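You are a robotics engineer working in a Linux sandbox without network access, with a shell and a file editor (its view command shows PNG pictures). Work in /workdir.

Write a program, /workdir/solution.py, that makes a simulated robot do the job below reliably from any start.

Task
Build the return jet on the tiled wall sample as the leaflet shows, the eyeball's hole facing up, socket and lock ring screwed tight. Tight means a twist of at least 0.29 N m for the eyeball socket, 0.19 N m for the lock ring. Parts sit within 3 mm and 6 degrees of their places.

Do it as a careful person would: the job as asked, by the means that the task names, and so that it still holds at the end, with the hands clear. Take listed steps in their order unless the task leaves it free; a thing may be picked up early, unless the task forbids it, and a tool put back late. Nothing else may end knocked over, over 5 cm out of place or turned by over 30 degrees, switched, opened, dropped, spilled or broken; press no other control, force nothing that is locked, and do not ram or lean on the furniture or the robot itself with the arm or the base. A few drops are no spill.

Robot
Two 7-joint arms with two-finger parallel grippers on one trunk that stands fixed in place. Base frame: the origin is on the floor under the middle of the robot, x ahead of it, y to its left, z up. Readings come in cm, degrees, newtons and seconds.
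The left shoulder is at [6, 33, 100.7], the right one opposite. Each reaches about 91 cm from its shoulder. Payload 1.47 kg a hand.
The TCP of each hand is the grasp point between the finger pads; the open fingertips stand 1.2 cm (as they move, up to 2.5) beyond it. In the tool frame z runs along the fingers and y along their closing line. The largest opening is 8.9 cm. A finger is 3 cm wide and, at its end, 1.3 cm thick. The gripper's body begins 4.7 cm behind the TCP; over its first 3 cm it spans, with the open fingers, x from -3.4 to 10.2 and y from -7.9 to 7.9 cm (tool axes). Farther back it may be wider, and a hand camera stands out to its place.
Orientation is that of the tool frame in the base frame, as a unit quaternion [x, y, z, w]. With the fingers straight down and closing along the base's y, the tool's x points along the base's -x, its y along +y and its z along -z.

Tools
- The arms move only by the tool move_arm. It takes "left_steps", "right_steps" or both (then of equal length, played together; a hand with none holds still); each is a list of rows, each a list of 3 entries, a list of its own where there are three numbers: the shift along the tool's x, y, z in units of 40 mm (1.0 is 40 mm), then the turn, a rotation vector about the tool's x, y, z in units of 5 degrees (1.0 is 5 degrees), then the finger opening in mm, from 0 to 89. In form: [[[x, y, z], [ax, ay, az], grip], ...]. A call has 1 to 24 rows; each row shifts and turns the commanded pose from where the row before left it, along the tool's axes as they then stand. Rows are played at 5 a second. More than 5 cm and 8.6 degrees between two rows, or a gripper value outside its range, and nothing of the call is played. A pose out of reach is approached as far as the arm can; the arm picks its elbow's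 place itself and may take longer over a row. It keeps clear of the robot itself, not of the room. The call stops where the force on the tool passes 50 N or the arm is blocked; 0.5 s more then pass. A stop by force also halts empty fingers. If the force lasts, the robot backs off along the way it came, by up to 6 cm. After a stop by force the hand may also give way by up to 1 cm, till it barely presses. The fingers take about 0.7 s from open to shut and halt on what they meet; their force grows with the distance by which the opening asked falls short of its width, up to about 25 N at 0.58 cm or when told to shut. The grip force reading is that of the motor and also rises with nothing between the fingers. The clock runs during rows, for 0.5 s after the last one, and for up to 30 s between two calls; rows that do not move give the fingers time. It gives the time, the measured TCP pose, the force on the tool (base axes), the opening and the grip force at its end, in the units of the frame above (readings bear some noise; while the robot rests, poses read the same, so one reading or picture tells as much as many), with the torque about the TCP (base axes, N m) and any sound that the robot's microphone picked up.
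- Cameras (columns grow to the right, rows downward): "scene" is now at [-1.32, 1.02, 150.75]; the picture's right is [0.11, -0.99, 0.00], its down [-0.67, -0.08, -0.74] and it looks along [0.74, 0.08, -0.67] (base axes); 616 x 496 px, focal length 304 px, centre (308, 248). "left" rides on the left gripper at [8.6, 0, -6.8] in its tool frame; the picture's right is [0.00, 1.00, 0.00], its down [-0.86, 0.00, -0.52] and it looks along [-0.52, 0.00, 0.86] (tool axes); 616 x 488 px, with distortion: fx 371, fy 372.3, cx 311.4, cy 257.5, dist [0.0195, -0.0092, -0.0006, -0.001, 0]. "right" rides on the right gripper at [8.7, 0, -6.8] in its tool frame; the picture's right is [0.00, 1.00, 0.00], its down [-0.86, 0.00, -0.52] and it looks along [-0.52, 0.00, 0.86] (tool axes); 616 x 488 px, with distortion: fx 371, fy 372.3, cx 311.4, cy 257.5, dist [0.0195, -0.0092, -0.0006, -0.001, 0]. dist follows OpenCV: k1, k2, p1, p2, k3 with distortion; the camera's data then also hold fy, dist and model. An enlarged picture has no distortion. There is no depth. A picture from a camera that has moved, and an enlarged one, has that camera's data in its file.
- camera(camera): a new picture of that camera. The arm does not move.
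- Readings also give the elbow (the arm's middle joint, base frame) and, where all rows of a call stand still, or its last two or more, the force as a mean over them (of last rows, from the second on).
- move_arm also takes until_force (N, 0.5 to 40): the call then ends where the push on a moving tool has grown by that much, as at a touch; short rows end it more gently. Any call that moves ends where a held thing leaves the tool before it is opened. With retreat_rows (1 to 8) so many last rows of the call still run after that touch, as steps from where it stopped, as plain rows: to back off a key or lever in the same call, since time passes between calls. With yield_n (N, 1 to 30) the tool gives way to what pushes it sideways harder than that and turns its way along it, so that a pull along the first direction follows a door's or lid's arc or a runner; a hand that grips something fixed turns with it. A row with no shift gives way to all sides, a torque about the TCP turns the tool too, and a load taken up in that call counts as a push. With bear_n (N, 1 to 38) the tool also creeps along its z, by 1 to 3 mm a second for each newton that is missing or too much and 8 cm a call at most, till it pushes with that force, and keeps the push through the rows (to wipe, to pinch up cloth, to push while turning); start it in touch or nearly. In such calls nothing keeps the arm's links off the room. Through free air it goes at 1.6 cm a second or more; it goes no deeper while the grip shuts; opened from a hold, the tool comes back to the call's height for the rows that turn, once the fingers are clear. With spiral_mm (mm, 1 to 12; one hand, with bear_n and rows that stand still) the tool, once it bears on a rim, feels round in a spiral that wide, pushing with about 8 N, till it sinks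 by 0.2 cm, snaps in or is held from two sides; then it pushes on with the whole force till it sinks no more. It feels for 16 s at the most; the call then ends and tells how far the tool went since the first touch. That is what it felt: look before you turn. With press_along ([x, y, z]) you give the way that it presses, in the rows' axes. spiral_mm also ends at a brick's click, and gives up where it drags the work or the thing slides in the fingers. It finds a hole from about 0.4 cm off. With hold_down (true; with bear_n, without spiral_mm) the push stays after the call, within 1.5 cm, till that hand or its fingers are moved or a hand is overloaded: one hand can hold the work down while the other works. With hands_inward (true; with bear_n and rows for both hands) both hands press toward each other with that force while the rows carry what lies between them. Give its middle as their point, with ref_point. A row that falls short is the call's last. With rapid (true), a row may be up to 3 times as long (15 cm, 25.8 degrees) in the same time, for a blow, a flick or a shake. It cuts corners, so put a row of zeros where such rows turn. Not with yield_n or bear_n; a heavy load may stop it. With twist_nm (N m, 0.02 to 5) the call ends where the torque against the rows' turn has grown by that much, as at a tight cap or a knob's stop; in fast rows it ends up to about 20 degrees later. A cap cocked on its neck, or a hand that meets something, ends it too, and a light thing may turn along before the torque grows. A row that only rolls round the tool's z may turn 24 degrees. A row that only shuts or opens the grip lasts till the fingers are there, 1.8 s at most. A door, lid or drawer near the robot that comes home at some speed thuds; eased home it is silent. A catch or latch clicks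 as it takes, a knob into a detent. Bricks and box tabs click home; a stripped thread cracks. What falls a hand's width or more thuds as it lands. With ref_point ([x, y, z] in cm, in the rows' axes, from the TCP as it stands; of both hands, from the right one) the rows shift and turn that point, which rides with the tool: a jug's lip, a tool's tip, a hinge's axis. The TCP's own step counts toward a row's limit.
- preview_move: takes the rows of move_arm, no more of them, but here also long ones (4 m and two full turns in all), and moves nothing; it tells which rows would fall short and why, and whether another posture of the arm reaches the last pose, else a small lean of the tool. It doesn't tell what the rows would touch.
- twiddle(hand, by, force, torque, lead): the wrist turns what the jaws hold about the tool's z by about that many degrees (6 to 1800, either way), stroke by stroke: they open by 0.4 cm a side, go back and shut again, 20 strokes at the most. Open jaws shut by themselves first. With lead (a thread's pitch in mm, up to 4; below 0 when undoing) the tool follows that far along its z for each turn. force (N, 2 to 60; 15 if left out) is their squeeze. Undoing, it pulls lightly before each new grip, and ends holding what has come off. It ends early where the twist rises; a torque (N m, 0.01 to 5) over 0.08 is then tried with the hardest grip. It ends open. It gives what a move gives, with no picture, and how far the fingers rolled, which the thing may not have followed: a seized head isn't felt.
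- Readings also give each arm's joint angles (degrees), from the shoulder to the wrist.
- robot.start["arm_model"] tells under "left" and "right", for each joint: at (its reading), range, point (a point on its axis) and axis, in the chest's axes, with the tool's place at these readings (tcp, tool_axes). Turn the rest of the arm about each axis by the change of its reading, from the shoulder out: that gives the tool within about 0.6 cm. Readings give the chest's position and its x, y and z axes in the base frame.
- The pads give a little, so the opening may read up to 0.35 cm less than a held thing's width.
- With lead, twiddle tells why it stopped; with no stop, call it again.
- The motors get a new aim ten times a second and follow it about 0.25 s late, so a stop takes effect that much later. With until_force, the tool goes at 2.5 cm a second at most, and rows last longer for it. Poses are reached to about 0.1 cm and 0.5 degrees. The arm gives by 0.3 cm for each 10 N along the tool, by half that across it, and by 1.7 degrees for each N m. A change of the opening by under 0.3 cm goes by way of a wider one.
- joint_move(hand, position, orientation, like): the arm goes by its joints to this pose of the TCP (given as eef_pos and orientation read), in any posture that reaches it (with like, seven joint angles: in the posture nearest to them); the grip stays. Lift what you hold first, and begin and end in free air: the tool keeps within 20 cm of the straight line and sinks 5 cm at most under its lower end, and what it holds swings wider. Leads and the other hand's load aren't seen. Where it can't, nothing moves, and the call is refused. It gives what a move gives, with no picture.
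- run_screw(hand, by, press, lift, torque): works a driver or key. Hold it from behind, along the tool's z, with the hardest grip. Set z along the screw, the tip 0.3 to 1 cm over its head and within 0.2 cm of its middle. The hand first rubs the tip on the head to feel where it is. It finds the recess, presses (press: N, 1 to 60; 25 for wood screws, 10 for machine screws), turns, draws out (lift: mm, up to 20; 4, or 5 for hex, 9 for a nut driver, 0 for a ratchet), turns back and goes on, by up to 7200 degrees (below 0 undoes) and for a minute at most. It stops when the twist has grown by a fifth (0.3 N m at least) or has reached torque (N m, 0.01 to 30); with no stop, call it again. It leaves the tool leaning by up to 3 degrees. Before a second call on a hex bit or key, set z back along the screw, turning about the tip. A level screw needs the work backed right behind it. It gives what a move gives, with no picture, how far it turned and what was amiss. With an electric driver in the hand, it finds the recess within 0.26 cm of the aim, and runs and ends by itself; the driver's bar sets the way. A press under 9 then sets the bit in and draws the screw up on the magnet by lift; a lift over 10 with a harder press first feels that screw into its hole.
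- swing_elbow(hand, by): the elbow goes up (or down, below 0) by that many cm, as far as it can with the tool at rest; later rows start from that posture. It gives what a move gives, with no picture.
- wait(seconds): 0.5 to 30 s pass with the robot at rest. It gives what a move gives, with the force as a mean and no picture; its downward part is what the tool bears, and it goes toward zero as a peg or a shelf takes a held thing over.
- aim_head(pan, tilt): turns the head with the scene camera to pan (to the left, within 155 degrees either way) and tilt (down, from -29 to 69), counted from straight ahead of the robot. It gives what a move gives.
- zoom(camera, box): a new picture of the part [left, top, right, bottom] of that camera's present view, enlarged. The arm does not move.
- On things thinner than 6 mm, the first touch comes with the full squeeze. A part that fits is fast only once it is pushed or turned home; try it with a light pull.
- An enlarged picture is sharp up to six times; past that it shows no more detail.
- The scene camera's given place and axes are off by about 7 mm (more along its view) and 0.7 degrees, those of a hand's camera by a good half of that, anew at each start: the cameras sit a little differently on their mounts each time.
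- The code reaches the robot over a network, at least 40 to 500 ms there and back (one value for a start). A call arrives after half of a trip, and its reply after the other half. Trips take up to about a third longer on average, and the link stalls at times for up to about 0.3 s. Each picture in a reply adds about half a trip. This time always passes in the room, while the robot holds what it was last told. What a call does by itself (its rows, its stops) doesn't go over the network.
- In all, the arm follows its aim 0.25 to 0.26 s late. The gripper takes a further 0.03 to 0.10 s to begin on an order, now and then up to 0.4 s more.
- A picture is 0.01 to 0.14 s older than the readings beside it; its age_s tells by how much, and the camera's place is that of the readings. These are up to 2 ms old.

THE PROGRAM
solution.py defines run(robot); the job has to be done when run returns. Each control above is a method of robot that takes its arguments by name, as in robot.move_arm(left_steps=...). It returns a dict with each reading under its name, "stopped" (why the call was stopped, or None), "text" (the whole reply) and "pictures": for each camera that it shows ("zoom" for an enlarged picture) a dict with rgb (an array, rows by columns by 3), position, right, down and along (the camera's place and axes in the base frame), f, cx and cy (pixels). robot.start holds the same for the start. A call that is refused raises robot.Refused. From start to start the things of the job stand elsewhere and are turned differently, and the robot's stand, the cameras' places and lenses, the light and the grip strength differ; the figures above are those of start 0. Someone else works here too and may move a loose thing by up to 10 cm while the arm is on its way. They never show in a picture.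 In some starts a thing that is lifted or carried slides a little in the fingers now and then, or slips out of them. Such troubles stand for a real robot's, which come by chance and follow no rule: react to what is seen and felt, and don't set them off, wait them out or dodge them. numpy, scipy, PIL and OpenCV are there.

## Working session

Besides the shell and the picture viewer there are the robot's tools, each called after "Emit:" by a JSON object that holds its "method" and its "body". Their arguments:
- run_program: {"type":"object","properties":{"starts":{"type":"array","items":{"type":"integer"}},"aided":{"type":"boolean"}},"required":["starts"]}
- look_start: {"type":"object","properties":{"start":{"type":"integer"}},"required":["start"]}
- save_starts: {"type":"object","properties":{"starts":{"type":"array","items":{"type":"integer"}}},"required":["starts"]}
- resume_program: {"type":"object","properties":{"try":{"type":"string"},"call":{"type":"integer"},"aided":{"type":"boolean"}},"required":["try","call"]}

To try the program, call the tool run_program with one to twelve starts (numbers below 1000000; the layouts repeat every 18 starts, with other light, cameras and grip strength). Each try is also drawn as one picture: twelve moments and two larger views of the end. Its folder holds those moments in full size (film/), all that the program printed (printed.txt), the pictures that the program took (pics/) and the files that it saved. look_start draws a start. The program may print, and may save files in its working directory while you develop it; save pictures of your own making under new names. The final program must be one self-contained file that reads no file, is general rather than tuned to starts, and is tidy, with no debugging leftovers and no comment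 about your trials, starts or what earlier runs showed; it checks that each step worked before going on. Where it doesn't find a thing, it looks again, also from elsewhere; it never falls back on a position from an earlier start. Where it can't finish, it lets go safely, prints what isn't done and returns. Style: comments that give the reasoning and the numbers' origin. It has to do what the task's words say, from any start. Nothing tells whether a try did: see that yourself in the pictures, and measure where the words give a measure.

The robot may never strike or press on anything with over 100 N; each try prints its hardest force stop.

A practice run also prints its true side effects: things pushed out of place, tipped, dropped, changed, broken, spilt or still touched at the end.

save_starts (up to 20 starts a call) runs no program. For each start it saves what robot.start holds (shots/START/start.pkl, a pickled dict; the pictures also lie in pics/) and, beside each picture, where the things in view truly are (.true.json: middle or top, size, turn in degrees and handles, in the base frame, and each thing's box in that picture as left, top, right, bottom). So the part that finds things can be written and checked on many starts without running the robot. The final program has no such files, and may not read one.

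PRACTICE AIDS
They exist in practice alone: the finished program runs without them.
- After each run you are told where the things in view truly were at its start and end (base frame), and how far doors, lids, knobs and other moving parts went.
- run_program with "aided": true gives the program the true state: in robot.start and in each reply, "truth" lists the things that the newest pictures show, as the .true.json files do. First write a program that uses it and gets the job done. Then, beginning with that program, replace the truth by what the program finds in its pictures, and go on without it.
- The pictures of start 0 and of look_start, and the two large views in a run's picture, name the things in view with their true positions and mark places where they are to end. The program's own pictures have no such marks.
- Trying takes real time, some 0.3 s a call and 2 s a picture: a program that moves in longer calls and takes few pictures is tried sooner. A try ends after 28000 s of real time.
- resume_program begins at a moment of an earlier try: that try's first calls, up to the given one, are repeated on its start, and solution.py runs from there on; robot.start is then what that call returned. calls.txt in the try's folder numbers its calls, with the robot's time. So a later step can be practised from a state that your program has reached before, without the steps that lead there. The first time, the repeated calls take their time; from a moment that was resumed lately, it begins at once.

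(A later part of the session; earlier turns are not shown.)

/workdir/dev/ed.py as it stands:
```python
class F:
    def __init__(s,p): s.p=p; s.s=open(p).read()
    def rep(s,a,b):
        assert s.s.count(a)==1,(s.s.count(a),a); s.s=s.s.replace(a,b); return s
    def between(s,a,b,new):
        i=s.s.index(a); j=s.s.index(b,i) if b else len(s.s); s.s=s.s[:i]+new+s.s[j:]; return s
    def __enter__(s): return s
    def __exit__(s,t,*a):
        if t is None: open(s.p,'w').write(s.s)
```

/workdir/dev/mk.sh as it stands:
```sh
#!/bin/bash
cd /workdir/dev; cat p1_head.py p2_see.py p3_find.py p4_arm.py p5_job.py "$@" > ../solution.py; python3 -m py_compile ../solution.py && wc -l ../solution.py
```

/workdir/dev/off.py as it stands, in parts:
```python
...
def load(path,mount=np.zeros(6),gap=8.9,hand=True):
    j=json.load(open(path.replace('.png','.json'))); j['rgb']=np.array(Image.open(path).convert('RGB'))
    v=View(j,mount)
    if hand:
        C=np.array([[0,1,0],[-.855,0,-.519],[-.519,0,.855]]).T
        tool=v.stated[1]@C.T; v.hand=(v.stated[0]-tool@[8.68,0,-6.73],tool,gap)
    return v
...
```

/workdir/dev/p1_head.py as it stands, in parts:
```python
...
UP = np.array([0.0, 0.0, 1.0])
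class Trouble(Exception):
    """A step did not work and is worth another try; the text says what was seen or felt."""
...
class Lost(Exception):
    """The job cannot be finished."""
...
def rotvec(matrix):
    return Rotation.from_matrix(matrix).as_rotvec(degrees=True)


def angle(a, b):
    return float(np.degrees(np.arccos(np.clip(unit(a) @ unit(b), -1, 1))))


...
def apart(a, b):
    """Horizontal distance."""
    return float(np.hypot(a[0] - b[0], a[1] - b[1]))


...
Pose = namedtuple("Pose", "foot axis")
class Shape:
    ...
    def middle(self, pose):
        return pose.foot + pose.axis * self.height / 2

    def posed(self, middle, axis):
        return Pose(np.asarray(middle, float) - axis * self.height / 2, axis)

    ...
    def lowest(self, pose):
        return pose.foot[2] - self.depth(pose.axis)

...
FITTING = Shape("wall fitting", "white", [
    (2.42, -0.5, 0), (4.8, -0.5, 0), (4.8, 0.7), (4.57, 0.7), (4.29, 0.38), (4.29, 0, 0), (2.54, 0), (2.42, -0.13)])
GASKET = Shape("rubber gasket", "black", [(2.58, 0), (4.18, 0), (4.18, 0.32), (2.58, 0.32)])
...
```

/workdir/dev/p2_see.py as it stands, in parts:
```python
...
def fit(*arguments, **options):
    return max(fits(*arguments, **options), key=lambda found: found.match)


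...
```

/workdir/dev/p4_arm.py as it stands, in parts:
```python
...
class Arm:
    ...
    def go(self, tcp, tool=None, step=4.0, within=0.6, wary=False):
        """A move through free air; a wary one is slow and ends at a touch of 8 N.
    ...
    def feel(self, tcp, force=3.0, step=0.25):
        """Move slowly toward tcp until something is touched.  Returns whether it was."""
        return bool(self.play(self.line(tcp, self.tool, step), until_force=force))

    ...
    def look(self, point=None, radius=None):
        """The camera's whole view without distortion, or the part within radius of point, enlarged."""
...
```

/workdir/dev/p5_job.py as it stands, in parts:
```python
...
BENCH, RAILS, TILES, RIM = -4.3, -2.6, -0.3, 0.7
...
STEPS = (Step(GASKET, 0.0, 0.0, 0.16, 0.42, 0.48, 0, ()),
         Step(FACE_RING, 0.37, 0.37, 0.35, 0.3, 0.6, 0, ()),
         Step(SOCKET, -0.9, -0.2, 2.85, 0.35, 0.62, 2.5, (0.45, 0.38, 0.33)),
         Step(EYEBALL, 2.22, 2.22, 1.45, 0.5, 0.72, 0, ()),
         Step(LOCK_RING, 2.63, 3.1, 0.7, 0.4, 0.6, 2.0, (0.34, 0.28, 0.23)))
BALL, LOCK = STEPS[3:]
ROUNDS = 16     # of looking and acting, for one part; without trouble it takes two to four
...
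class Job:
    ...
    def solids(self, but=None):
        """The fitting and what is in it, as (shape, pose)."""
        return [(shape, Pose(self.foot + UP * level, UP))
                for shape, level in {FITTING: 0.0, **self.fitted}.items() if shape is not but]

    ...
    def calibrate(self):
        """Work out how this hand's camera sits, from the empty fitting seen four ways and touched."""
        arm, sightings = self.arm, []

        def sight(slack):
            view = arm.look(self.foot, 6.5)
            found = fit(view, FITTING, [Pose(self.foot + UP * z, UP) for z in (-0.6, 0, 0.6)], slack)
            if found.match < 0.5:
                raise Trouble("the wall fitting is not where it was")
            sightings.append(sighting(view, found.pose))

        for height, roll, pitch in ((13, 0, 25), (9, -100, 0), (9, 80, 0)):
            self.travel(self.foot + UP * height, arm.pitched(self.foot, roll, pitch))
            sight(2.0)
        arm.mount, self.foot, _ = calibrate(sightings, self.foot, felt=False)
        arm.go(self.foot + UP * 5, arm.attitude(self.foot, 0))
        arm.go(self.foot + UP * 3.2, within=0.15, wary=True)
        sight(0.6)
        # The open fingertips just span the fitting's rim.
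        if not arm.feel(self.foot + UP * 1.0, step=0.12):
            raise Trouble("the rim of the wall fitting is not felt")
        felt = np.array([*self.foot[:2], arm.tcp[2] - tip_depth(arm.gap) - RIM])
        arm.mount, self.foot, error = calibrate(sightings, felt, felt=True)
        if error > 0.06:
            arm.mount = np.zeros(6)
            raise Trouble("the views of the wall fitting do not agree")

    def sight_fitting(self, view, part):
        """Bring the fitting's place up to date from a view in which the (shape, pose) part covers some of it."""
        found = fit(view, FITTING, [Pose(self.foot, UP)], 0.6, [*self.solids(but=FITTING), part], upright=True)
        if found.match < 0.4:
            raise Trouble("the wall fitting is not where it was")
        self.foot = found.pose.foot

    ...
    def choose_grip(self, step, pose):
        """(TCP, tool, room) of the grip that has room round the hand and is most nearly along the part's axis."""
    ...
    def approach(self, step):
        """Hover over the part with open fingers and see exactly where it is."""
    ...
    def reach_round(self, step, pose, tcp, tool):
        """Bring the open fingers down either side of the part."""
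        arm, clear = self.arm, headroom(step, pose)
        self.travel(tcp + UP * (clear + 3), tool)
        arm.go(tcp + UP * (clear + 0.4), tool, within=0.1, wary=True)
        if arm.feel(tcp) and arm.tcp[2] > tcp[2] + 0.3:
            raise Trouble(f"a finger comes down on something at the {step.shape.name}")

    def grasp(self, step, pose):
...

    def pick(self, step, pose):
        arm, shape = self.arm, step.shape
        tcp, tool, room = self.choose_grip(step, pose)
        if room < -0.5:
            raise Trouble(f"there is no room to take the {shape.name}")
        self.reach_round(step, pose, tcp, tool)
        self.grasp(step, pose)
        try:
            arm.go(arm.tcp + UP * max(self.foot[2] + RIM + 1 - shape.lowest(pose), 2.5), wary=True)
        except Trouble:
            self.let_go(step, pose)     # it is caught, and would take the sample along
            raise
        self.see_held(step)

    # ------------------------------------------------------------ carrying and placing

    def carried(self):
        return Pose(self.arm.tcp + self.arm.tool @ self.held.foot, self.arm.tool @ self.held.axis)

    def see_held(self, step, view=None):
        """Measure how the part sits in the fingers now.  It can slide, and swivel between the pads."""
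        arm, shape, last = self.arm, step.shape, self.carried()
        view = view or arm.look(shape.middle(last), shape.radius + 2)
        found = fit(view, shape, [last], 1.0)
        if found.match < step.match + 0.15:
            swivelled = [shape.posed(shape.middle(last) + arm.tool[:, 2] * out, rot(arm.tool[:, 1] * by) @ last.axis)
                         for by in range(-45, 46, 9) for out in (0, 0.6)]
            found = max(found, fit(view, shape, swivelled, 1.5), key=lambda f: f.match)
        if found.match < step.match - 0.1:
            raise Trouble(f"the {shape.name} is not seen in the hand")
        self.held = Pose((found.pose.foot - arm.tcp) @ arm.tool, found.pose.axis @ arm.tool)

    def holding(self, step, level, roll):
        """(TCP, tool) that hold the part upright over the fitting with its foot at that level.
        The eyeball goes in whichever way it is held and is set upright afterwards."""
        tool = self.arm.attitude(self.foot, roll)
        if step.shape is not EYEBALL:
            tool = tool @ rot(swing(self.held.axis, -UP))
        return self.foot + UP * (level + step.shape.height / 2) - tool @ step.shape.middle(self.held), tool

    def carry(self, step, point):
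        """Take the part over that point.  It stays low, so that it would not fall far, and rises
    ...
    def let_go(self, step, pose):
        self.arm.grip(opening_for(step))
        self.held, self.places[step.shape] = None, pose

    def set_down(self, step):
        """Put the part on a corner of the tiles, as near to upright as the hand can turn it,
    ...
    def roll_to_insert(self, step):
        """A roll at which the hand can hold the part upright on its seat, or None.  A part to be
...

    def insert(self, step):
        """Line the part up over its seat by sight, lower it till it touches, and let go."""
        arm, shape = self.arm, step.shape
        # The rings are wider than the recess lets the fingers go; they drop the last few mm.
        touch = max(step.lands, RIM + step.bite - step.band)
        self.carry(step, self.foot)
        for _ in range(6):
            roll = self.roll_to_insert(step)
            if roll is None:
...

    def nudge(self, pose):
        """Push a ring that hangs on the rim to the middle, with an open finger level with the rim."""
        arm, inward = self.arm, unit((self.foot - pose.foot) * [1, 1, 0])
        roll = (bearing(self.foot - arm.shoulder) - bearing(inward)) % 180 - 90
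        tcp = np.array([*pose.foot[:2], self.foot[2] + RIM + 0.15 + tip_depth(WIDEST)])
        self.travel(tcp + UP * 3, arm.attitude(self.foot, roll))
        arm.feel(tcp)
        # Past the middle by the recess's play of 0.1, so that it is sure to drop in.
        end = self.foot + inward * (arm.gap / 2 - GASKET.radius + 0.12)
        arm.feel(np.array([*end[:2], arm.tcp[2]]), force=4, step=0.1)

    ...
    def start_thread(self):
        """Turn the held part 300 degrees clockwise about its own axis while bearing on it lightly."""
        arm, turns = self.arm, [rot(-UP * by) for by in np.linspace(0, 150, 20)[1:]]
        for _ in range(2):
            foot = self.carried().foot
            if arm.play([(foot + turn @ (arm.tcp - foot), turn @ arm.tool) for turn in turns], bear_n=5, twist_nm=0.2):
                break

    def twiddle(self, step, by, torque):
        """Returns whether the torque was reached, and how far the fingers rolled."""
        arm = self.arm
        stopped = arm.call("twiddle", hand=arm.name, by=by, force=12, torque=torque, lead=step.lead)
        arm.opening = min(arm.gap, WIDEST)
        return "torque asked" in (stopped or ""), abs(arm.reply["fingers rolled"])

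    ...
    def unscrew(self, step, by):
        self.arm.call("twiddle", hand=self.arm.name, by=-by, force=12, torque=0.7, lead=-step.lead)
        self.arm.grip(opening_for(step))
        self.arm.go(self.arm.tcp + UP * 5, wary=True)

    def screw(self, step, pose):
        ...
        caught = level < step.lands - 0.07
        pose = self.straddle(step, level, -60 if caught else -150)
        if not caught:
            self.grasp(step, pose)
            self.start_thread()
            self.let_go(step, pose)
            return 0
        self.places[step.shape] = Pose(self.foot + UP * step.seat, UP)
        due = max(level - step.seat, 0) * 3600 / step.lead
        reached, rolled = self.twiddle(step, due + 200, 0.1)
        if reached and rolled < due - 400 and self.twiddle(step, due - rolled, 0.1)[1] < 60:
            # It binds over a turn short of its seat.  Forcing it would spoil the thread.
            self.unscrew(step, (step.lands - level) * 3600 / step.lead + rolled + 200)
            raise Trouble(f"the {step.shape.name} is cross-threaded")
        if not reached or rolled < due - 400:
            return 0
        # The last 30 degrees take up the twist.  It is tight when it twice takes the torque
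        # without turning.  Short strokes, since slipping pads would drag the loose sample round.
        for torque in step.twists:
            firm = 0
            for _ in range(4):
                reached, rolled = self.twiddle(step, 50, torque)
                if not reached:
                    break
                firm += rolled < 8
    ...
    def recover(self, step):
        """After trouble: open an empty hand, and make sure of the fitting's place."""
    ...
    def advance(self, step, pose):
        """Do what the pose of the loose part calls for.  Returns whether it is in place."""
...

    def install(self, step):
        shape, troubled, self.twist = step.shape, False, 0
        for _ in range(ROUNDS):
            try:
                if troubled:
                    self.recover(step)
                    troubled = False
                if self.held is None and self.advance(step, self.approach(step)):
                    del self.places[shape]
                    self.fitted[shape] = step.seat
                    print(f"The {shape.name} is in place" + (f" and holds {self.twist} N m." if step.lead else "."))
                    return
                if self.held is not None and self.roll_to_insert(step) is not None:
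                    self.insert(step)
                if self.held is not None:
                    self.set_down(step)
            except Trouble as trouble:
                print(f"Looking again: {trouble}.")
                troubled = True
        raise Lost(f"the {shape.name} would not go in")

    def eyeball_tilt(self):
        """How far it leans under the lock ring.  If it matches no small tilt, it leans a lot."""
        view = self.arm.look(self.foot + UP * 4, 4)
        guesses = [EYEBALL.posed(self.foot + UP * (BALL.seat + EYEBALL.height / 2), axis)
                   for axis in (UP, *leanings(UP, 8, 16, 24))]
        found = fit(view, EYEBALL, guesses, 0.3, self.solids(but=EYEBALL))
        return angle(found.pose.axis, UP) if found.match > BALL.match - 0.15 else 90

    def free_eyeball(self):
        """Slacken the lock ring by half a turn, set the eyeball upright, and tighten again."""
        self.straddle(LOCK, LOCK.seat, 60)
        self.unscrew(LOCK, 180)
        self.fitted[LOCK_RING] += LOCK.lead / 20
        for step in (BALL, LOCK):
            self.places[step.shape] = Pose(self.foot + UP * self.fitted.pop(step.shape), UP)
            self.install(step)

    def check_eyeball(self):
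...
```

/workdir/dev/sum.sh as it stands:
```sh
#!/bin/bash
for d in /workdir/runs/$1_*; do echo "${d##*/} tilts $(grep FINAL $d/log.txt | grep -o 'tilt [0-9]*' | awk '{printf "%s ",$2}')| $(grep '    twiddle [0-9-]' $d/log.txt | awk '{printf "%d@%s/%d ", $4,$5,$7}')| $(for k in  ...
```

```bash
cd /workdir/dev; ./sum.sh 036; for s in 67 33333; do echo == $s; grep -n -E "twiddle|screw|start_thread" /workdir/runs/036_start$s/log.txt | cut -c1-200; done; grep -n -E "TROUBLE|install|insert|letgo|held|set_down|recover|pick" /workdir/runs/036_start500002/log.txt | cut -c1-180 | head -90
```

```text
036_start33333 tilts 0 0 0 1 0 | 960@0.1/615 50@0.45/50 50@0.38/50 50@0.33/50 275@0.1/12 50@0.45/15 50@0.45/50 50@0.38/50 50@0.33/0 50@0.33/0 740@0.1/541 50@0.34/2 50@0.34/1 | 0 0 1 0 
036_start424242 tilts 0 0 0 0 0 | 994@0.1/774 50@0.45/1 50@0.45/1 760@0.1/541 50@0.34/1 50@0.34/1 | 0 0 1 1 
036_start500002 tilts 0 0 0 1 0 | 916@0.1/773 50@0.45/1 50@0.45/0 824@0.1/542 50@0.34/1 50@0.34/1 | 1 0 1 0 
036_start65 tilts 0 0 0 2 0 | 882@0.1/780 50@0.45/1 50@0.45/1 738@0.1/541 50@0.34/17 50@0.34/1 50@0.34/1 | 1 0 1 0 
036_start66 tilts 0 0 0 0 0 | 924@0.1/775 50@0.45/1 50@0.45/1 841@0.1/541 50@0.34/1 50@0.34/1 | 0 0 1 1 
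036_start67 tilts 0 0 0 1 0 | 939@0.1/665 50@0.45/50 50@0.38/50 50@0.33/21 50@0.33/0 50@0.33/1 787@0.1/541 50@0.34/2 50@0.34/2 | 3 0 1 1 
036_start68 tilts 0 0 0 0 0 | 913@0.1/769 50@0.45/1 50@0.45/1 804@0.1/541 50@0.34/11 50@0.34/1 50@0.34/1 | 0 0 1 1 
036_start69 tilts 0 0 0 1 0 | 964@0.1/773 50@0.45/1 50@0.45/0 764@0.1/541 50@0.34/2 50@0.34/1 | 0 0 1 0 
036_start70 tilts 0 0 0 0 0 | 950@0.1/774 50@0.45/1 50@0.45/1 826@0.1/541 50@0.34/1 50@0.34/1 | 0 0 1 1 
036_start71 tilts 0 0 0 1 0 | 966@0.1/774 50@0.45/1 50@0.45/1 779@0.1/541 50@0.34/1 50@0.34/1 | 1 0 1 1 
036_start71234 tilts 0 0 0 0 0 | 924@0.1/774 50@0.45/1 50@0.45/1 531@0.1/284 50@0.34/2 50@0.34/1 | 0 0 1 1 
036_start8128 tilts 0 0 0 2 0 | 1033@0.1/774 50@0.45/1 50@0.45/1 908@0.1/541 50@0.34/10 50@0.34/0 50@0.34/0 | 1 0 1 0 
== 67
188: 224  380.8     start_thread [ 0.06  0.02 -0.43] [-2.6, -1.7, 5.2]
195: 229  385.8 screw eyeball socket right
197: 235  459.7     stop twiddle the twist at the wrist rose to the torque asked for
198: 235  459.7     twiddle 939.5933057931766 0.1 rolled 665.0 [65.56, -0.03, 82.19]
199: 236  465.8     twiddle 50 0.45 rolled 50.0 [65.56, -0.04, 82.16]
200: 237  471.9     twiddle 50 0.38 rolled 50.0 [65.54, -0.03, 82.12]
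201: 238  491.2     stop twiddle the twist at the wrist rose to the torque asked for
202: 238  491.2     twiddle 50 0.33 rolled 21.0 [65.55, 0.05, 82.07]
203: 239  502.0     stop twiddle the twist at the wrist rose to the torque asked for
204: 239  502.0     twiddle 50 0.33 rolled 0.0 [65.54, 0.05, 82.01]
205: 240  513.4     stop twiddle the twist at the wrist rose to the torque asked for
206: 240  513.4     twiddle 50 0.33 rolled 1.0 [65.53, 0.02, 82.0]
277: 311  646.9     start_thread [0.02 0.02 2.97] [-5.5, -2.1, 4.2]
284: 316  654.3 screw lock ring right
286: 324  704.9     stop twiddle the twist at the wrist rose to the torque asked for
287: 324  704.9     twiddle 787.4875904937062 0.1 rolled 541.0 [65.54, -0.04, 83.45]
288: 325  716.5     stop twiddle the twist at the wrist rose to the torque asked for
289: 325  716.5     twiddle 50 0.34 rolled 2.0 [65.53, -0.03, 83.48]
290: 326  728.4     stop twiddle the twist at the wrist rose to the torque asked for
291: 326  728.4     twiddle 50 0.34 rolled 2.0 [65.51, -0.0, 83.53]
== 33333
112: 146  239.4     start_thread [-0.03  0.05 -0.39] [-2.0, -0.7, 5.1]
119: 151  244.3 screw eyeball socket right
121: 158  307.5     stop twiddle the twist at the wrist rose to the torque asked for
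122: 158  307.5     twiddle 960.4642888149929 0.1 rolled 615.0 [65.46, 0.01, 82.35]
123: 159  313.6     twiddle 50 0.45 rolled 50.0 [65.46, 0.03, 82.32]
124: 160  319.7     twiddle 50 0.38 rolled 50.0 [65.48, 0.03, 82.32]
125: 161  325.8     twiddle 50 0.33 rolled 50.0 [65.49, 0.03, 82.29]
131: 165  332.8 screw eyeball socket right
133: 172  354.1     stop twiddle the twist at the wrist rose to the torque asked for
134: 172  354.1     twiddle 275.05851576176474 0.1 rolled 12.0 [65.48, 0.05, 82.13]
135: 173  366.1     stop twiddle the twist at the wrist rose to the torque asked for
136: 173  366.1     twiddle 50 0.45 rolled 15.0 [65.47, -0.0, 82.13]
137: 174  373.4     twiddle 50 0.45 rolled 50.0 [65.54, 0.01, 82.14]
138: 175  388.1     twiddle 50 0.38 rolled 50.0 [65.55, 0.04, 82.15]
139: 176  399.5     stop twiddle the twist at the wrist rose to the torque asked for
140: 176  399.5     twiddle 50 0.33 rolled 0.0 [65.54, -0.03, 82.1]
141: 177  410.9     stop twiddle the twist at the wrist rose to the torque asked for
142: 177  410.9     twiddle 50 0.33 rolled 0.0 [65.57, -0.08, 82.08]
189: 225  498.3     start_thread [-0.01  0.02  3.03] [-1.9, -1.2, 4.0]
196: 230  506.3 screw lock ring right
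198: 237  555.8     stop twiddle the twist at the wrist rose to the torque asked for
199: 237  555.8     twiddle 740.0498587848637 0.1 rolled 541.0 [65.5, -0.03, 83.48]
200: 238  568.1     stop twiddle the twist at the wrist rose to the torque asked for
201: 238  568.1     twiddle 50 0.34 rolled 2.0 [65.49, -0.04, 83.49]
202: 239  579.5     stop twiddle the twist at the wrist rose to the torque asked for
203: 239  579.5     twiddle 50 0.34 rolled 1.0 [65.51, -0.08, 83.5]
7:  13   23.4 !! TROUBLE the wall fitting is not where it was
13:  21   36.9 !! TROUBLE the wall fitting is not where it was
47:  67  115.0 === install rubber gasket
52:  70  120.6 pick rubber gasket left
56:  77  130.4     held [-0.02 -0.12  1.21] skew 0.9 gap 8.34
57:  77  130.4 insert rubber gasket left
59:  83  138.4     held [-0.08 -0.06  1.21] skew 0.9 gap 8.34
62:  87  142.2     held [-0.09 -0.07  1.23] skew 0.9 gap 8.34
64:  88  145.0     letgo [-0.02  0.07  1.03]
72:  96  158.4 === install face ring
77: 102  169.9 pick face ring left
81: 111  184.7     held [0.03 0.08 1.58] skew 0.4 gap 8.36
82: 111  184.7 insert face ring left
84: 115  191.6     held [0.01 0.04 1.5 ] skew 0.6 gap 8.28
87: 118  194.6     held [0.02 0.01 1.49] skew 0.3 gap 8.28
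89: 119  197.2     letgo [0.1  0.07 0.71]
95: 124  202.9 === install eyeball socket
100: 130  217.8 pick eyeball socket right
104: 136  229.2     held [-0.06  0.04  4.78] skew 0.3 gap 5.70
105: 136  229.2 insert eyeball socket right
107: 142  240.0     held [-0.13 -0.1   5.26] skew 0.1 gap 5.61
111: 147  245.1     held [-0.01 -0.04  6.15] skew 4.2 gap 4.68
112: 147  245.1 set_down eyeball socket right
115: 151  251.5     held [-0.07  0.11  6.31] skew 1.2 gap 4.68
117: 153  257.0     letgo [-6.77 -6.57 -0.22]
122: 158  263.5 pick eyeball socket right
126: 165  274.1     held [-0.06 -0.01  4.62] skew 0.4 gap 5.60
127: 165  274.1 insert eyeball socket right
129: 168  279.6     held [-0.09  0.    4.55] skew 0.5 gap 5.60
131: 168  279.6 !! TROUBLE the wall fitting is not where it was
132: 168  279.6 recover eyeball socket right
137: 183  299.4 insert eyeball socket right
139: 187  306.7     held [-0.11  0.    4.91] skew 0.4 gap 5.60
142: 191  310.4     held [-0.18  0.    4.95] skew 0.8 gap 5.60
145: 194  321.7     letgo [-0.04  0.   -0.43]
164: 209  422.3 === install jet eyeball
169: 212  427.5 pick jet eyeball right
173: 218  437.9     held [-0.31  0.03  3.43] skew 0.6 gap 3.74
174: 218  437.9 insert jet eyeball right
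176: 224  445.2     held [-0.23 -0.01  3.05] skew 0.4 gap 3.74
179: 229  450.1     held [-0.22 -0.    3.03] skew 0.4 gap 3.74
181: 230  451.9     letgo [-0.02  0.07  2.92]
188: 235  458.1 === install lock ring
193: 239  472.5 pick lock ring right
197: 246  485.9     held [-0.15  0.03  2.43] skew 0.8 gap 5.72
198: 246  485.9 insert lock ring right
200: 251  494.1     held [-0.15 -0.    2.4 ] skew 0.9 gap 5.72
203: 254  497.0     held [-0.11 -0.    2.45] skew 0.5 gap 5.72
206: 257  508.4     letgo [-0.03 -0.02  2.97]
```

```bash
cd /workdir/dev; mkdir -p bak/c9; cp p*.py bak/c9/; cat > e9.py <<'EOF'
from ed import F
with F('p5_job.py') as f:
    # 1 calibration fit
    f.rep('''        def sight(slack):
            view = arm.look(self.foot, 6.5)
            found = fit(view, FITTING, [Pose(self.foot + UP * z, UP) for z in (-0.6, 0, 0.6)], slack)
''','''        def sight(shifts, slack):
            view = arm.look(self.foot, 6.5)
            guesses = [Pose(self.foot + shift, UP) for shift in product(shifts, shifts, (-0.6, 0, 0.6))]
            found = fit(view, FITTING, guesses, slack)
''')
    f.rep("            sight(2.0)\n","            sight((-1, 0, 1), 0.9)      # a camera not yet calibrated may be 1.5 cm off\n")
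    f.rep("        sight(0.6)\n","        sight((0,), 0.6)\n")
    # 2 wary lift
    f.between("    def pick(self, step, pose):","    # ------------------------------------------------------------ carrying and placing",
'''    def lift(self, step, by):
        """Raise the held part.  If it is caught it is let go, or it would take the sample along."""
        pose = self.carried()
        try:
            self.arm.go(self.arm.tcp + UP * by, wary=True)
        except Trouble:
            self.let_go(step, pose)
            raise

    def pick(self, step, pose):
        tcp, tool, room = self.choose_grip(step, pose)
        if room < -0.5:
            raise Trouble(f"there is no room to take the {step.shape.name}")
        self.reach_round(step, pose, tcp, tool)
        self.grasp(step, pose)
        self.lift(step, max(self.foot[2] + RIM + 1 - step.shape.lowest(pose), 2.5))
        self.see_held(step)

''')
    f.rep("        found = fit(view, shape, [last], 1.0)\n","        found = fit(view, shape, [last], 1.0, self.solids())\n")
    f.rep("fit(view, shape, swivelled, 1.5), key","fit(view, shape, swivelled, 1.5, self.solids()), key")
    f.between("    def insert(self, step):","    def nudge(self, pose):",
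'''    def lower(self, step, touch, roll):
        """Bring the lined-up part down till it touches.  Returns whether it may be let go."""
        arm, shape, before = self.arm, step.shape, self.held
        arm.go(*self.holding(step, touch + 0.8, roll), within=0.07, wary=True)
        self.see_held(step)
        slid = np.linalg.norm(shape.middle(self.held) - shape.middle(before))
        if slid > 0.2 or angle(self.held.axis, before.axis) > 3:
            # A part that has slid down into its place is better left there than pulled out again.
            foot = self.carried().foot
            return apart(foot, self.foot) < 0.35 and foot[2] < self.foot[2] + touch + 0.4
        arm.feel(self.holding(step, step.lands - 0.5, roll)[0], force=4, step=0.15)
        if step.lead:
            if self.carried().foot[2] > self.foot[2] + step.lands + 0.25:
                return False
            self.start_thread()
        return True

    def insert(self, step):
        """Line the part up over its seat by sight, lower it and let go.  Failing that, it stays in the hand."""
        arm, shape = self.arm, step.shape
        # The rings are wider than the recess lets the fingers go; they drop the last few mm.
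        touch = max(step.lands, RIM + step.bite - step.band)
        self.carry(step, self.foot)
        for _ in range(6):
            roll = self.roll_to_insert(step)
            if roll is None:
                return
            arm.go(*self.holding(step, touch + 3, roll), step=1.5, within=0.15)
            view = arm.look(self.foot + UP * (touch + 2), 7)
            self.see_held(step, view)
            self.sight_fitting(view, (shape, self.carried()))
            tcp, tool = self.holding(step, touch + 3, roll)
            if apart(tcp, arm.tcp) > 0.4 or np.linalg.norm(rotvec(arm.tool.T @ tool)) > 3:
                continue
            if self.lower(step, touch, roll):
                self.let_go(step, shape.posed(self.foot + UP * (step.lands + shape.height / 2), self.carried().axis))
                return
            self.lift(step, 2.2)

''')
    # 4 run-down
    f.between("        due = max(level - step.seat, 0) * 3600 / step.lead\n","        # The last 30 degrees take up the twist.",
'''        # A passing rub can end a run, so it goes on till a further one gets nowhere.
        due, turned, rolled = max(level - step.seat, 0) * 3600 / step.lead, 0, np.inf
        while rolled > 25:
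            reached, rolled = self.twiddle(step, max(due - turned, 0) + 200, 0.1)
            turned += rolled
            if not reached or turned > due + 400:
                return 0
        if turned < due - 400:
            # It binds over a turn short of its seat.  Forcing it would spoil the thread.
            self.unscrew(step, (step.lands - level) * 3600 / step.lead + turned + 200)
            raise Trouble(f"the {step.shape.name} is cross-threaded")
''')
    # 3 refit
    f.between("    def install(self, step):","    def eyeball_tilt(self):",
'''    def install(self, step):
        shape, troubled, offered, self.twist = step.shape, False, False, 0
        for _ in range(ROUNDS):
            try:
                if troubled:
                    self.recover(step)
                    troubled = False
                # A part that fell or was taken off again may have shifted a loose one under it.
                if offered and self.held is None and apart(self.places[shape].foot, self.foot) > 7.5:
                    offered = False
                    if step.shape is not GASKET and not STEPS[STEPS.index(step) - 1].lead:
                        self.refit(STEPS[STEPS.index(step) - 1])
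                if self.held is None and self.advance(step, self.approach(step)):
                    del self.places[shape]
                    self.fitted[shape] = step.seat
                    print(f"The {shape.name} is in place" + (f" and holds {self.twist} N m." if step.lead else "."))
                    return
                if self.held is not None and self.roll_to_insert(step) is not None:
                    offered = True
                    self.insert(step)
                if self.held is not None:
                    self.set_down(step)
            except Trouble as trouble:
                print(f"Looking again: {trouble}.")
                troubled = True
        raise Lost(f"the {shape.name} would not go in")

    def refit(self, step):
        """Look at a fitted part again and do what it needs."""
        self.places[step.shape] = Pose(self.foot + UP * self.fitted.pop(step.shape), UP)
        self.install(step)

''')
    f.rep('''        for step in (BALL, LOCK):
            self.places[step.shape] = Pose(self.foot + UP * self.fitted.pop(step.shape), UP)
            self.install(step)
''','''        self.refit(BALL)
        self.refit(LOCK)
''')
    f.rep('''                    if step.shape is not GASKET and not STEPS[STEPS.index(step) - 1].lead:
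                        self.refit(STEPS[STEPS.index(step) - 1])
''','''                    for below, above in zip(STEPS, STEPS[1:]):
                        if above is step and not below.lead:
                            self.refit(below)
''')
EOF
python3 e9.py && ./mk.sh dbg.py; cat x2.py x3.py
```

```text
1483 ../solution.py
# drop experiments: the first time each part is carried, it is let go in a set way
_DROPS=None
_carry=Job.carry
def _c(self,step,point):
    todo=_DROPS.get(step.shape.name)
    if todo:
        off,lean=todo.pop(0); a=self.arm; sh=step.shape
        tgt=self.foot+np.array(off,float)
        _carry(self,step,tgt)
        tool=rot(lean)@a.tool
        a.go(tgt-tool@sh.middle(self.held),tool,step=1.5,wary=True)
        a.grip(8.9); a.go(a.tcp+UP*2); _log('#### DROPPED',sh.name,off,lean)
        raise Trouble('dropped')
    _carry(self,step,point)
Job.carry=_c
_run2=run
def run(robot):
    global _DROPS
    _DROPS=_PLAN(robot)
    _run2(robot)
def _PLAN(robot):
    global _B
    _B=robot.start['left_eef_pos'][1]>50
    if _B: return {'rubber gasket':[((6,15.5,-1),(0,0,0))]}
    return {'rubber gasket':[((0.3,0.9,2.2),(0,0,0))],'face ring':[((-1,3,2.9),(0,0,0))],'eyeball socket':[((0.5,-4,5),(0,0,0))],'jet eyeball':[((0,-10.3,3),(0,0,0))],'lock ring':[((0,-1.5,7.5),(0,0,0))]}
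_pick=Job.pick; _once=set()
def _p(self,step,pose):
    if _B and step.shape is FACE_RING and 'f' not in _once:
        _once.add('f'); pose=FACE_RING.posed(FACE_RING.middle(pose),-pose.axis); _log('#### FAKE INVERSION')
        sh=Job.see_held; Job.see_held=lambda *a:None
        try: _pick(self,step,pose); self.set_down(step)
        finally: Job.see_held=sh
        return
    _pick(self,step,pose)
Job.pick=_p
_hold=Job.holding
def _h(self,step,level,roll):
    if _B and step.shape is EYEBALL:
        tool=self.arm.pitched(self.foot,0,55)
        return self.foot + UP * (level + step.shape.height / 2) - tool @ step.shape.middle(self.held), tool
    return _hold(self,step,level,roll)
Job.holding=_h
_ri=Job.roll_to_insert
Job.roll_to_insert=lambda s,st: 0 if _B and st.shape is EYEBALL else _ri(s,st)
_build=Job.build
def _b(self):
    _build(self)
    if not _B: return
    st=STEPS[3]; del self.fitted[EYEBALL]; self.places[EYEBALL]=Pose(self.foot+UP*st.seat,UP)
    _log('#### BALL CHECK'); p=self.approach(st)
    self.wipe_upright(st,EYEBALL.posed(EYEBALL.middle(p),rot([0,15,0])@UP)); p=self.approach(st)
    self.wipe_upright(st,p); p=self.approach(st)
Job.build=_b
```

```bash
cd /workdir/dev; cat > x7.py <<'EOF'
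def _PLAN(robot):
    if robot.start['left_eef_pos'][1]>50:
        return {'face ring':[((-6.5,6.5,1.0),(0,0,0))],'eyeball socket':[((-6,-6,2.4),(0,0,0))],'lock ring':[((-6,6,1.5),(0,0,0))]}
    return {'face ring':[((-6.5,-6.5,1.0),(0,0,0))],'eyeball socket':[((-1,-3.6,4.5),(0,0,0))],'lock ring':[((-1,2.8,7.2),(0,0,0))]}
EOF
./mk.sh dbg.py x2.py x7.py; python3 - <<'EOF'
import pickle
for s in range(18):
    S=pickle.load(open('/workdir/shots/%d/start.pkl'%s,'rb')); print(s,S['left_eef_pos'],end='; ')
EOF
```

```text
1507 ../solution.py
0 [44.48, 67.41, 103.25]; 1 [42.48, 18.34, 101.04]; 2 [45.07, 66.73, 104.1]; 3 [48.89, 21.5, 100.28]; 4 [40.7, 22.0, 109.26]; 5 [43.96, 14.5, 106.42]; 6 [42.31, 18.73, 104.46]; 7 [42.2, 19.04, 103.94]; 8 [42.39, 18.58, 106.14]; 9 [48.23, 22.92, 99.6]; 10 [43.25, 16.48, 106.41]; 11 [43.72, 15.13, 101.48]; 12 [44.2, 13.76, 106.34]; 13 [37.78, 10.26, 107.0]; 14 [43.51, 15.75, 99.65]; 15 [44.62, 12.31, 100.76]; 16 [36.67, 13.78, 110.07]; 17 [45.74, 65.96, 99.13]; 
```

Emit:
{"method": "run_program", "body": {"starts": [500002,67,36,53], "aided": true}}

```text
start 500002: the program ran to its end; ended at 660 s after 371 calls; force stops 0; side effects: none; picture: runs/037_start500002/film.png
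truly, at the start (base frame, cm): rubber gasket middle [60.6, 21.2, 75.9], turned -100.0 degrees; face ring middle [75.6, 27.7, 74.5], turned -85.0 degrees; jet eyeball middle [68.6, -17.7, 75.4], turned -114.0 degrees; eyeball socket middle [57.9, -17.6, 76.2], turned -100.0 degrees; lock ring middle [73.6, -25.8, 75.1], turned -83.0 degrees; gasket rest middle [60.6, 21.2, 74.8], turned -100.0 degrees; tiled wall sample middle [65.5, 0.0, 76.5], turned -90.0 degrees
truly, at the end (base frame, cm): rubber gasket middle [65.5, -0.1, 78.5], turned -117.0 degrees; face ring middle [65.5, 0.0, 79.2], turned -114.0 degrees; jet eyeball middle [65.5, 0.0, 81.9], turned -100.0 degrees; eyeball socket middle [65.5, 0.0, 79.6], turned 79.0 degrees; lock ring middle [58.3, 7.5, 79.2], turned 94.0 degrees; gasket rest middle [60.7, 21.3, 74.8], turned -100.0 degrees
The rubber gasket is in place.
Looking again: dropped.
The rubber gasket is in place.
The face ring is in place.
Looking again: dropped.
The face ring is in place.
The eyeball socket is in place and holds 0.45 N m.
The jet eyeball is in place.
Looking again: dropped.
The jet eyeball is in place.
Looking again: the left hand does not get to [58.4  6.8 95.2].
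Looking again: the left hand does not get to [65.6 -0.  96.3].
Looking again: the left hand does not get to [65.6 -0.  96.3].
Looking again: the left hand does not get to [65.6 -0.  96.3].
Looking again: the left hand does not get to [65.6 -0.  96.3].
Looking again: the left hand does not get to [65.6 -0.  96.3].
Looking again: the left hand does not get to [65.6 -0.  96.3].
Looking again: the left hand does not get to [65.6 -0.  96.3].
Looking again: the left hand does not get to [65.6 -0.  96.3].
Looking again: the left hand does not get to [65.6 -0.  96.3].
Looking again: the left hand does not get to [65.6 -0.  96.3].
Looking again: the left hand does not get to [65.6 -0.  96.3].
Looking again: the left hand does not get to [65.6 -0.  96.3].
Looking again: the left hand does not get to [65.6 -0.  96.3].
Looking again: the left hand does not get to [65.6 -0.  96.3].
Giving up: the lock ring would not go in.
Not done: the lock ring.

start 67: the program ran to its end; ended at 729 s after 402 calls; force stops 0; side effects: none; picture: runs/037_start67/film.png
truly, at the start (base frame, cm): rubber gasket middle [63.4, 20.0, 75.9], turned -94.0 degrees; face ring middle [75.8, 26.5, 74.5], turned -102.0 degrees; jet eyeball middle [70.1, -25.7, 75.4], turned -100.0 degrees; eyeball socket middle [54.0, -18.4, 76.2], turned -108.0 degrees; lock ring middle [80.2, -20.6, 75.1], turned -88.0 degrees; gasket rest middle [63.4, 20.0, 74.8], turned -94.0 degrees; tiled wall sample middle [65.5, 0.0, 76.5], turned -90.0 degrees
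truly, at the end (base frame, cm): rubber gasket middle [65.5, -0.1, 78.5], turned -109.0 degrees; face ring middle [65.5, -0.1, 79.2], turned -125.0 degrees; jet eyeball middle [65.5, -0.1, 81.9], turned -77.0 degrees; eyeball socket middle [65.5, -0.1, 79.6], turned -122.0 degrees; lock ring middle [58.5, 7.0, 79.1], turned 78.0 degrees; gasket rest middle [63.4, 20.0, 74.8], turned -94.0 degrees
The rubber gasket is in place.
Looking again: dropped.
The rubber gasket is in place.
The face ring is in place.
Looking again: dropped.
The face ring is in place.
Looking again: the eyeball socket is not where it was.
The eyeball socket is in place and holds 0.45 N m.
The jet eyeball is in place.
Looking again: dropped.
Looking again: the left hand does not get to [58.3  6.7 95.3].
Looking again: the left hand does not get to [65.5 -0.1 96.3].
Looking again: the left hand does not get to [65.5 -0.1 96.3].
Looking again: the left hand does not get to [65.5 -0.1 96.3].
Looking again: the left hand does not get to [65.5 -0.1 96.3].
Looking again: the left hand does not get to [65.5 -0.1 96.3].
Looking again: the left hand does not get to [65.5 -0.1 96.3].
Looking again: the left hand does not get to [65.5 -0.1 96.3].
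Looking again: the left hand does not get to [65.5 -0.1 96.3].
Looking again: the left hand does not get to [65.5 -0.1 96.3].
Looking again: the left hand does not get to [65.5 -0.1 96.3].
Looking again: the left hand does not get to [65.5 -0.1 96.3].
Looking again: the left hand does not get to [65.5 -0.1 96.3].
Looking again: the left hand does not get to [65.5 -0.1 96.3].
Looking again: the left hand does not get to [65.5 -0.1 96.3].
Giving up: the lock ring would not go in.
Not done: the lock ring.

start 36: the program ran to its end; ended at 778 s after 394 calls; force stops 0; side effects: none; picture: runs/037_start36/film.png
truly, at the start (base frame, cm): rubber gasket middle [61.4, 23.7, 75.9], turned -72.0 degrees; face ring middle [82.7, 23.5, 74.5], turned -96.0 degrees; jet eyeball middle [66.1, -15.9, 75.4], turned -114.0 degrees; eyeball socket middle [62.7, -24.5, 76.2], turned -103.0 degrees; lock ring middle [74.3, -15.3, 75.1], turned -94.0 degrees; tiled wall sample middle [65.5, 0.0, 76.5], turned -90.0 degrees; gasket rest middle [61.4, 23.7, 74.8], turned -72.0 degrees
truly, at the end (base frame, cm): rubber gasket middle [65.5, 0.0, 78.5], turned -91.0 degrees; face ring middle [65.5, -0.1, 79.2], turned -108.0 degrees; jet eyeball middle [65.5, 0.0, 81.9], turned -100.0 degrees; eyeball socket middle [65.5, 0.0, 79.6], turned 84.0 degrees; lock ring middle [58.3, 7.6, 79.2], turned 101.0 degrees; gasket rest middle [61.4, 23.7, 74.8], turned -72.0 degrees
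The rubber gasket is in place.
Looking again: the face ring is not where it was.
Looking again: dropped.
The rubber gasket is in place.
The face ring is in place.
Looking again: dropped.
The face ring is in place.
The eyeball socket is in place and holds 0.45 N m.
The jet eyeball is in place.
Looking again: dropped.
The jet eyeball is in place.
Looking again: the left hand does not get to [58.4  6.8 95.2].
Looking again: the left hand does not get to [65.6 -0.  96.3].
Looking again: the left hand does not get to [65.6 -0.  96.3].
Looking again: the left hand does not get to [65.6 -0.  96.3].
Looking again: the left hand does not get to [65.6 -0.  96.3].
Looking again: the left hand does not get to [65.6 -0.  96.3].
Looking again: the left hand does not get to [65.6 -0.  96.3].
Looking again: the left hand does not get to [65.6 -0.  96.3].
Looking again: the left hand does not get to [65.6 -0.  96.3].
Looking again: the left hand does not get to [65.6 -0.  96.3].
Looking again: the left hand does not get to [65.6 -0.  96.3].
Looking again: the left hand does not get to [65.6 -0.  96.3].
Looking again: the left hand does not get to [65.6 -0.  96.3].
Looking again: the left hand does not get to [65.6 -0.  96.3].
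Looking again: the left hand does not get to [65.6 -0.  96.3].
Giving up: the lock ring would not go in.
Not done: the lock ring.

start 53: the program ran to its end; ended at 700 s after 387 calls; force stops 0; side effects: none; picture: runs/037_start53/film.png
truly, at the start (base frame, cm): rubber gasket middle [61.4, 23.4, 75.9], turned -95.0 degrees; face ring middle [74.7, 21.4, 74.5], turned -110.0 degrees; jet eyeball middle [67.3, -17.4, 75.4], turned -107.0 degrees; eyeball socket middle [53.7, -21.9, 76.2], turned -96.0 degrees; lock ring middle [71.4, -28.2, 75.1], turned -106.0 degrees; tiled wall sample middle [65.5, 0.0, 76.5], turned -90.0 degrees; gasket rest middle [61.4, 23.4, 74.8], turned -95.0 degrees
truly, at the end (base frame, cm): rubber gasket middle [65.6, 0.1, 78.5], turned -113.0 degrees; face ring middle [65.5, 0.0, 79.2], turned -129.0 degrees; jet eyeball middle [65.5, 0.0, 81.9], turned -99.0 degrees; eyeball socket middle [65.5, 0.0, 79.6], turned 72.0 degrees; lock ring middle [58.6, 7.9, 79.2], turned 109.0 degrees; gasket rest middle [61.4, 23.4, 74.8], turned -95.0 degrees
The rubber gasket is in place.
Looking again: dropped.
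The rubber gasket is in place.
The face ring is in place.
Looking again: dropped.
The face ring is in place.
The eyeball socket is in place and holds 0.45 N m.
Looking again: the jet eyeball is not where it was.
The jet eyeball is in place.
Looking again: dropped.
The jet eyeball is in place.
Looking again: the left hand does not get to [58.4  6.6 95.3].
Looking again: the left hand does not get to [65.5  0.  96.3].
Looking again: the left hand does not get to [65.5  0.  96.3].
Looking again: the left hand does not get to [65.5  0.  96.3].
Looking again: the left hand does not get to [65.5  0.  96.3].
Looking again: the left hand does not get to [65.5  0.  96.3].
Looking again: the left hand does not get to [65.5  0.  96.3].
Looking again: the left hand does not get to [65.5  0.  96.3].
Looking again: the left hand does not get to [65.5  0.  96.3].
Looking again: the left hand does not get to [65.5  0.  96.3].
Looking again: the left hand does not get to [65.5  0.  96.3].
Looking again: the left hand does not get to [65.5  0.  96.3].
Looking again: the left hand does not get to [65.5  0.  96.3].
Looking again: the left hand does not get to [65.5  0.  96.3].
Looking again: the left hand does not get to [65.5  0.  96.3].
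Giving up: the lock ring would not go in.
Not done: the lock ring.
```

```bash
cd /workdir/runs/037_start36; grep -n "install lock" log.txt; awk '/install lock/{f=1} f' log.txt | cut -c1-200 | head -60; ls; tail -60 calls.txt | head -20 | cut -c1-300
```

```text
237: 274  592.0 === install lock ring
 274  592.0 === install lock ring
 274  592.0 approach lock ring right
 274  592.0     grip [ 74.43 -15.27  76.46] roll -80 lean 0.0 room 0.78
 278  604.5       fit lock ring n1 0.90 mid [ 74.34 -15.33  75.09] foot z 73.99 tilt 0.4 TRUE [74.3, -15.3, 75.1] z[74.0, 76.2] tilt 0
 278  604.5       low lock ring n1 0.39
 278  604.5 pick lock ring right
 278  604.5     grip [ 74.34 -15.32  76.45] roll -80 lean 0.0 room 0.87
 282  612.9     reached [-0.01  0.06  0.09]
 285  617.9       fit lock ring n1 0.85 mid [ 74.43 -15.38  81.06] foot z 79.96 tilt 0.4 TRUE [74.4, -15.3, 81.1] z[80.0, 82.2] tilt 0
 285  617.9     held [-0.13  0.04  2.58] skew 0.5 gap 5.69
 285  617.9 insert lock ring right
 291  628.4 #### DROPPED lock ring (-1, 2.8, 7.2) (0, 0, 0)
 291  628.4 !! TROUBLE dropped
 291  628.4 recover lock ring right
 292  629.3 find_fitting  right
 295  634.1       fit wall fitting n1 0.71 mid [65.54  0.01 78.64] foot z 78.29 tilt 0.0 
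 295  634.1 search lock ring right
 295  634.1 survey  right
 299  637.6       fit lock ring n1 0.46 mid [62.2   8.59 79.89] foot z 78.79 tilt 3.2 TRUE [62.1, 8.5, 79.2] z[78.0, 80.4] tilt 178
 299  637.6       fit lock ring n1 0.80 mid [62.2   8.57 79.2 ] foot z 80.30 tilt 178.1 TRUE [62.1, 8.5, 79.2] z[78.0, 80.4] tilt 178
 299  637.6 === install jet eyeball
 299  637.6 approach jet eyeball right
 299  637.6     grip [65.54  0.01 83.88] roll -0 lean 0.0 room -0.13
 302  643.3       fit jet eyeball n1 0.84 mid [65.51 -0.04 81.85] foot z 80.40 tilt 0.4 TRUE [65.5, 0.0, 81.9] z[80.5, 83.4] tilt 1
 302  643.3       fit jet eyeball n1 0.81 mid [65.51 -0.05 81.85] foot z 83.30 tilt 179.6 TRUE [65.5, 0.0, 81.9] z[80.5, 83.4] tilt 1
 302  643.3       fit jet eyeball n82 0.84 mid [65.51 -0.05 81.85] foot z 80.40 tilt 0.4 TRUE [65.5, 0.0, 81.9] z[80.5, 83.4] tilt 1
 302  643.3       fit wall fitting n1 0.95 mid [65.57 -0.02 78.64] foot z 78.29 tilt 0.0 
 302  643.3 approach lock ring right
 304  652.9     grip [61.06  8.99 81.43] roll 2 lean 70.0 room 1.65
 307  659.6       fit lock ring n1 0.82 mid [62.19  8.6  79.09] foot z 80.19 tilt 178.3 TRUE [62.1, 8.5, 79.2] z[78.0, 80.4] tilt 178
 307  659.6       low lock ring n1 0.39
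 307  659.6 pick lock ring left
 307  659.6     grip [61.07  9.09 81.33] roll 3 lean 70.0 room 1.64
 311  667.4     reached [-0.01  0.12  0.14]
 314  671.3       fit lock ring n1 0.73 mid [62.25  8.67 81.63] foot z 82.73 tilt 178.1 TRUE [62.2, 8.6, 81.7] z[80.4, 82.9] tilt 178
 314  671.3       fit lock ring n22 0.73 mid [62.25  8.67 81.63] foot z 82.73 tilt 178.1 TRUE [62.2, 8.6, 81.7] z[80.4, 82.9] tilt 178
 314  671.3     held [-0.71 -0.09  1.62] skew 110.7 gap 5.67
 314  671.3 set_down lock ring left
 317  675.6       fit lock ring n1 0.74 mid [58.79  6.63 85.87] foot z 86.97 tilt 175.6 TRUE [58.8, 6.5, 86.0] z[84.5, 87.4] tilt 176
 317  675.6       fit lock ring n22 0.74 mid [58.79  6.63 85.87] foot z 86.97 tilt 175.6 TRUE [58.8, 6.5, 86.0] z[84.5, 87.4] tilt 176
 317  675.6     held [-0.77 -0.13  1.6 ] skew 110.8 gap 5.67
 322  685.9 !! TROUBLE the left hand does not get to [58.4  6.8 95.2]
 322  685.9 recover lock ring left
 322  685.9 find_fitting  left
 326  692.5 !! TROUBLE the left hand does not get to [65.6 -0.  96.3]
 326  692.5 recover lock ring left
 326  692.5 find_fitting  left
 330  696.6 !! TROUBLE the left hand does not get to [65.6 -0.  96.3]
 330  696.6 recover lock ring left
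 330  696.6 find_fitting  left
 334  700.7 !! TROUBLE the left hand does not get to [65.6 -0.  96.3]
 334  700.7 recover lock ring left
 334  700.7 find_fitting  left
 338  704.8 !! TROUBLE the left hand does not get to [65.6 -0.  96.3]
 338  704.8 recover lock ring left
 338  704.8 find_fitting  left
 342  708.9 !! TROUBLE the left hand does not get to [65.6 -0.  96.3]
 342  708.9 recover lock ring left
 342  708.9 find_fitting  left
 346  713.0 !! TROUBLE the left hand does not get to [65.6 -0.  96.3]
calls.txt
film
film.png
log.txt
pics
printed.txt
solution.py
state0.pkl
state1.pkl
state2.pkl
state3.pkl
state4.pkl
335 701.7 s move_arm
336 702.7 s move_arm
337 703.8 s move_arm
338 704.8 s move_arm
339 705.9 s move_arm
340 706.9 s move_arm
341 707.9 s move_arm
342 708.9 s move_arm
343 709.9 s move_arm
344 711.0 s move_arm
345 712.0 s move_arm
346 713.0 s move_arm
347 714.0 s move_arm
348 715.0 s move_arm
349 716.0 s move_arm
350 717.1 s move_arm
351 718.0 s move_arm
352 719.0 s move_arm
353 720.1 s move_arm
354 721.1 s move_arm
```

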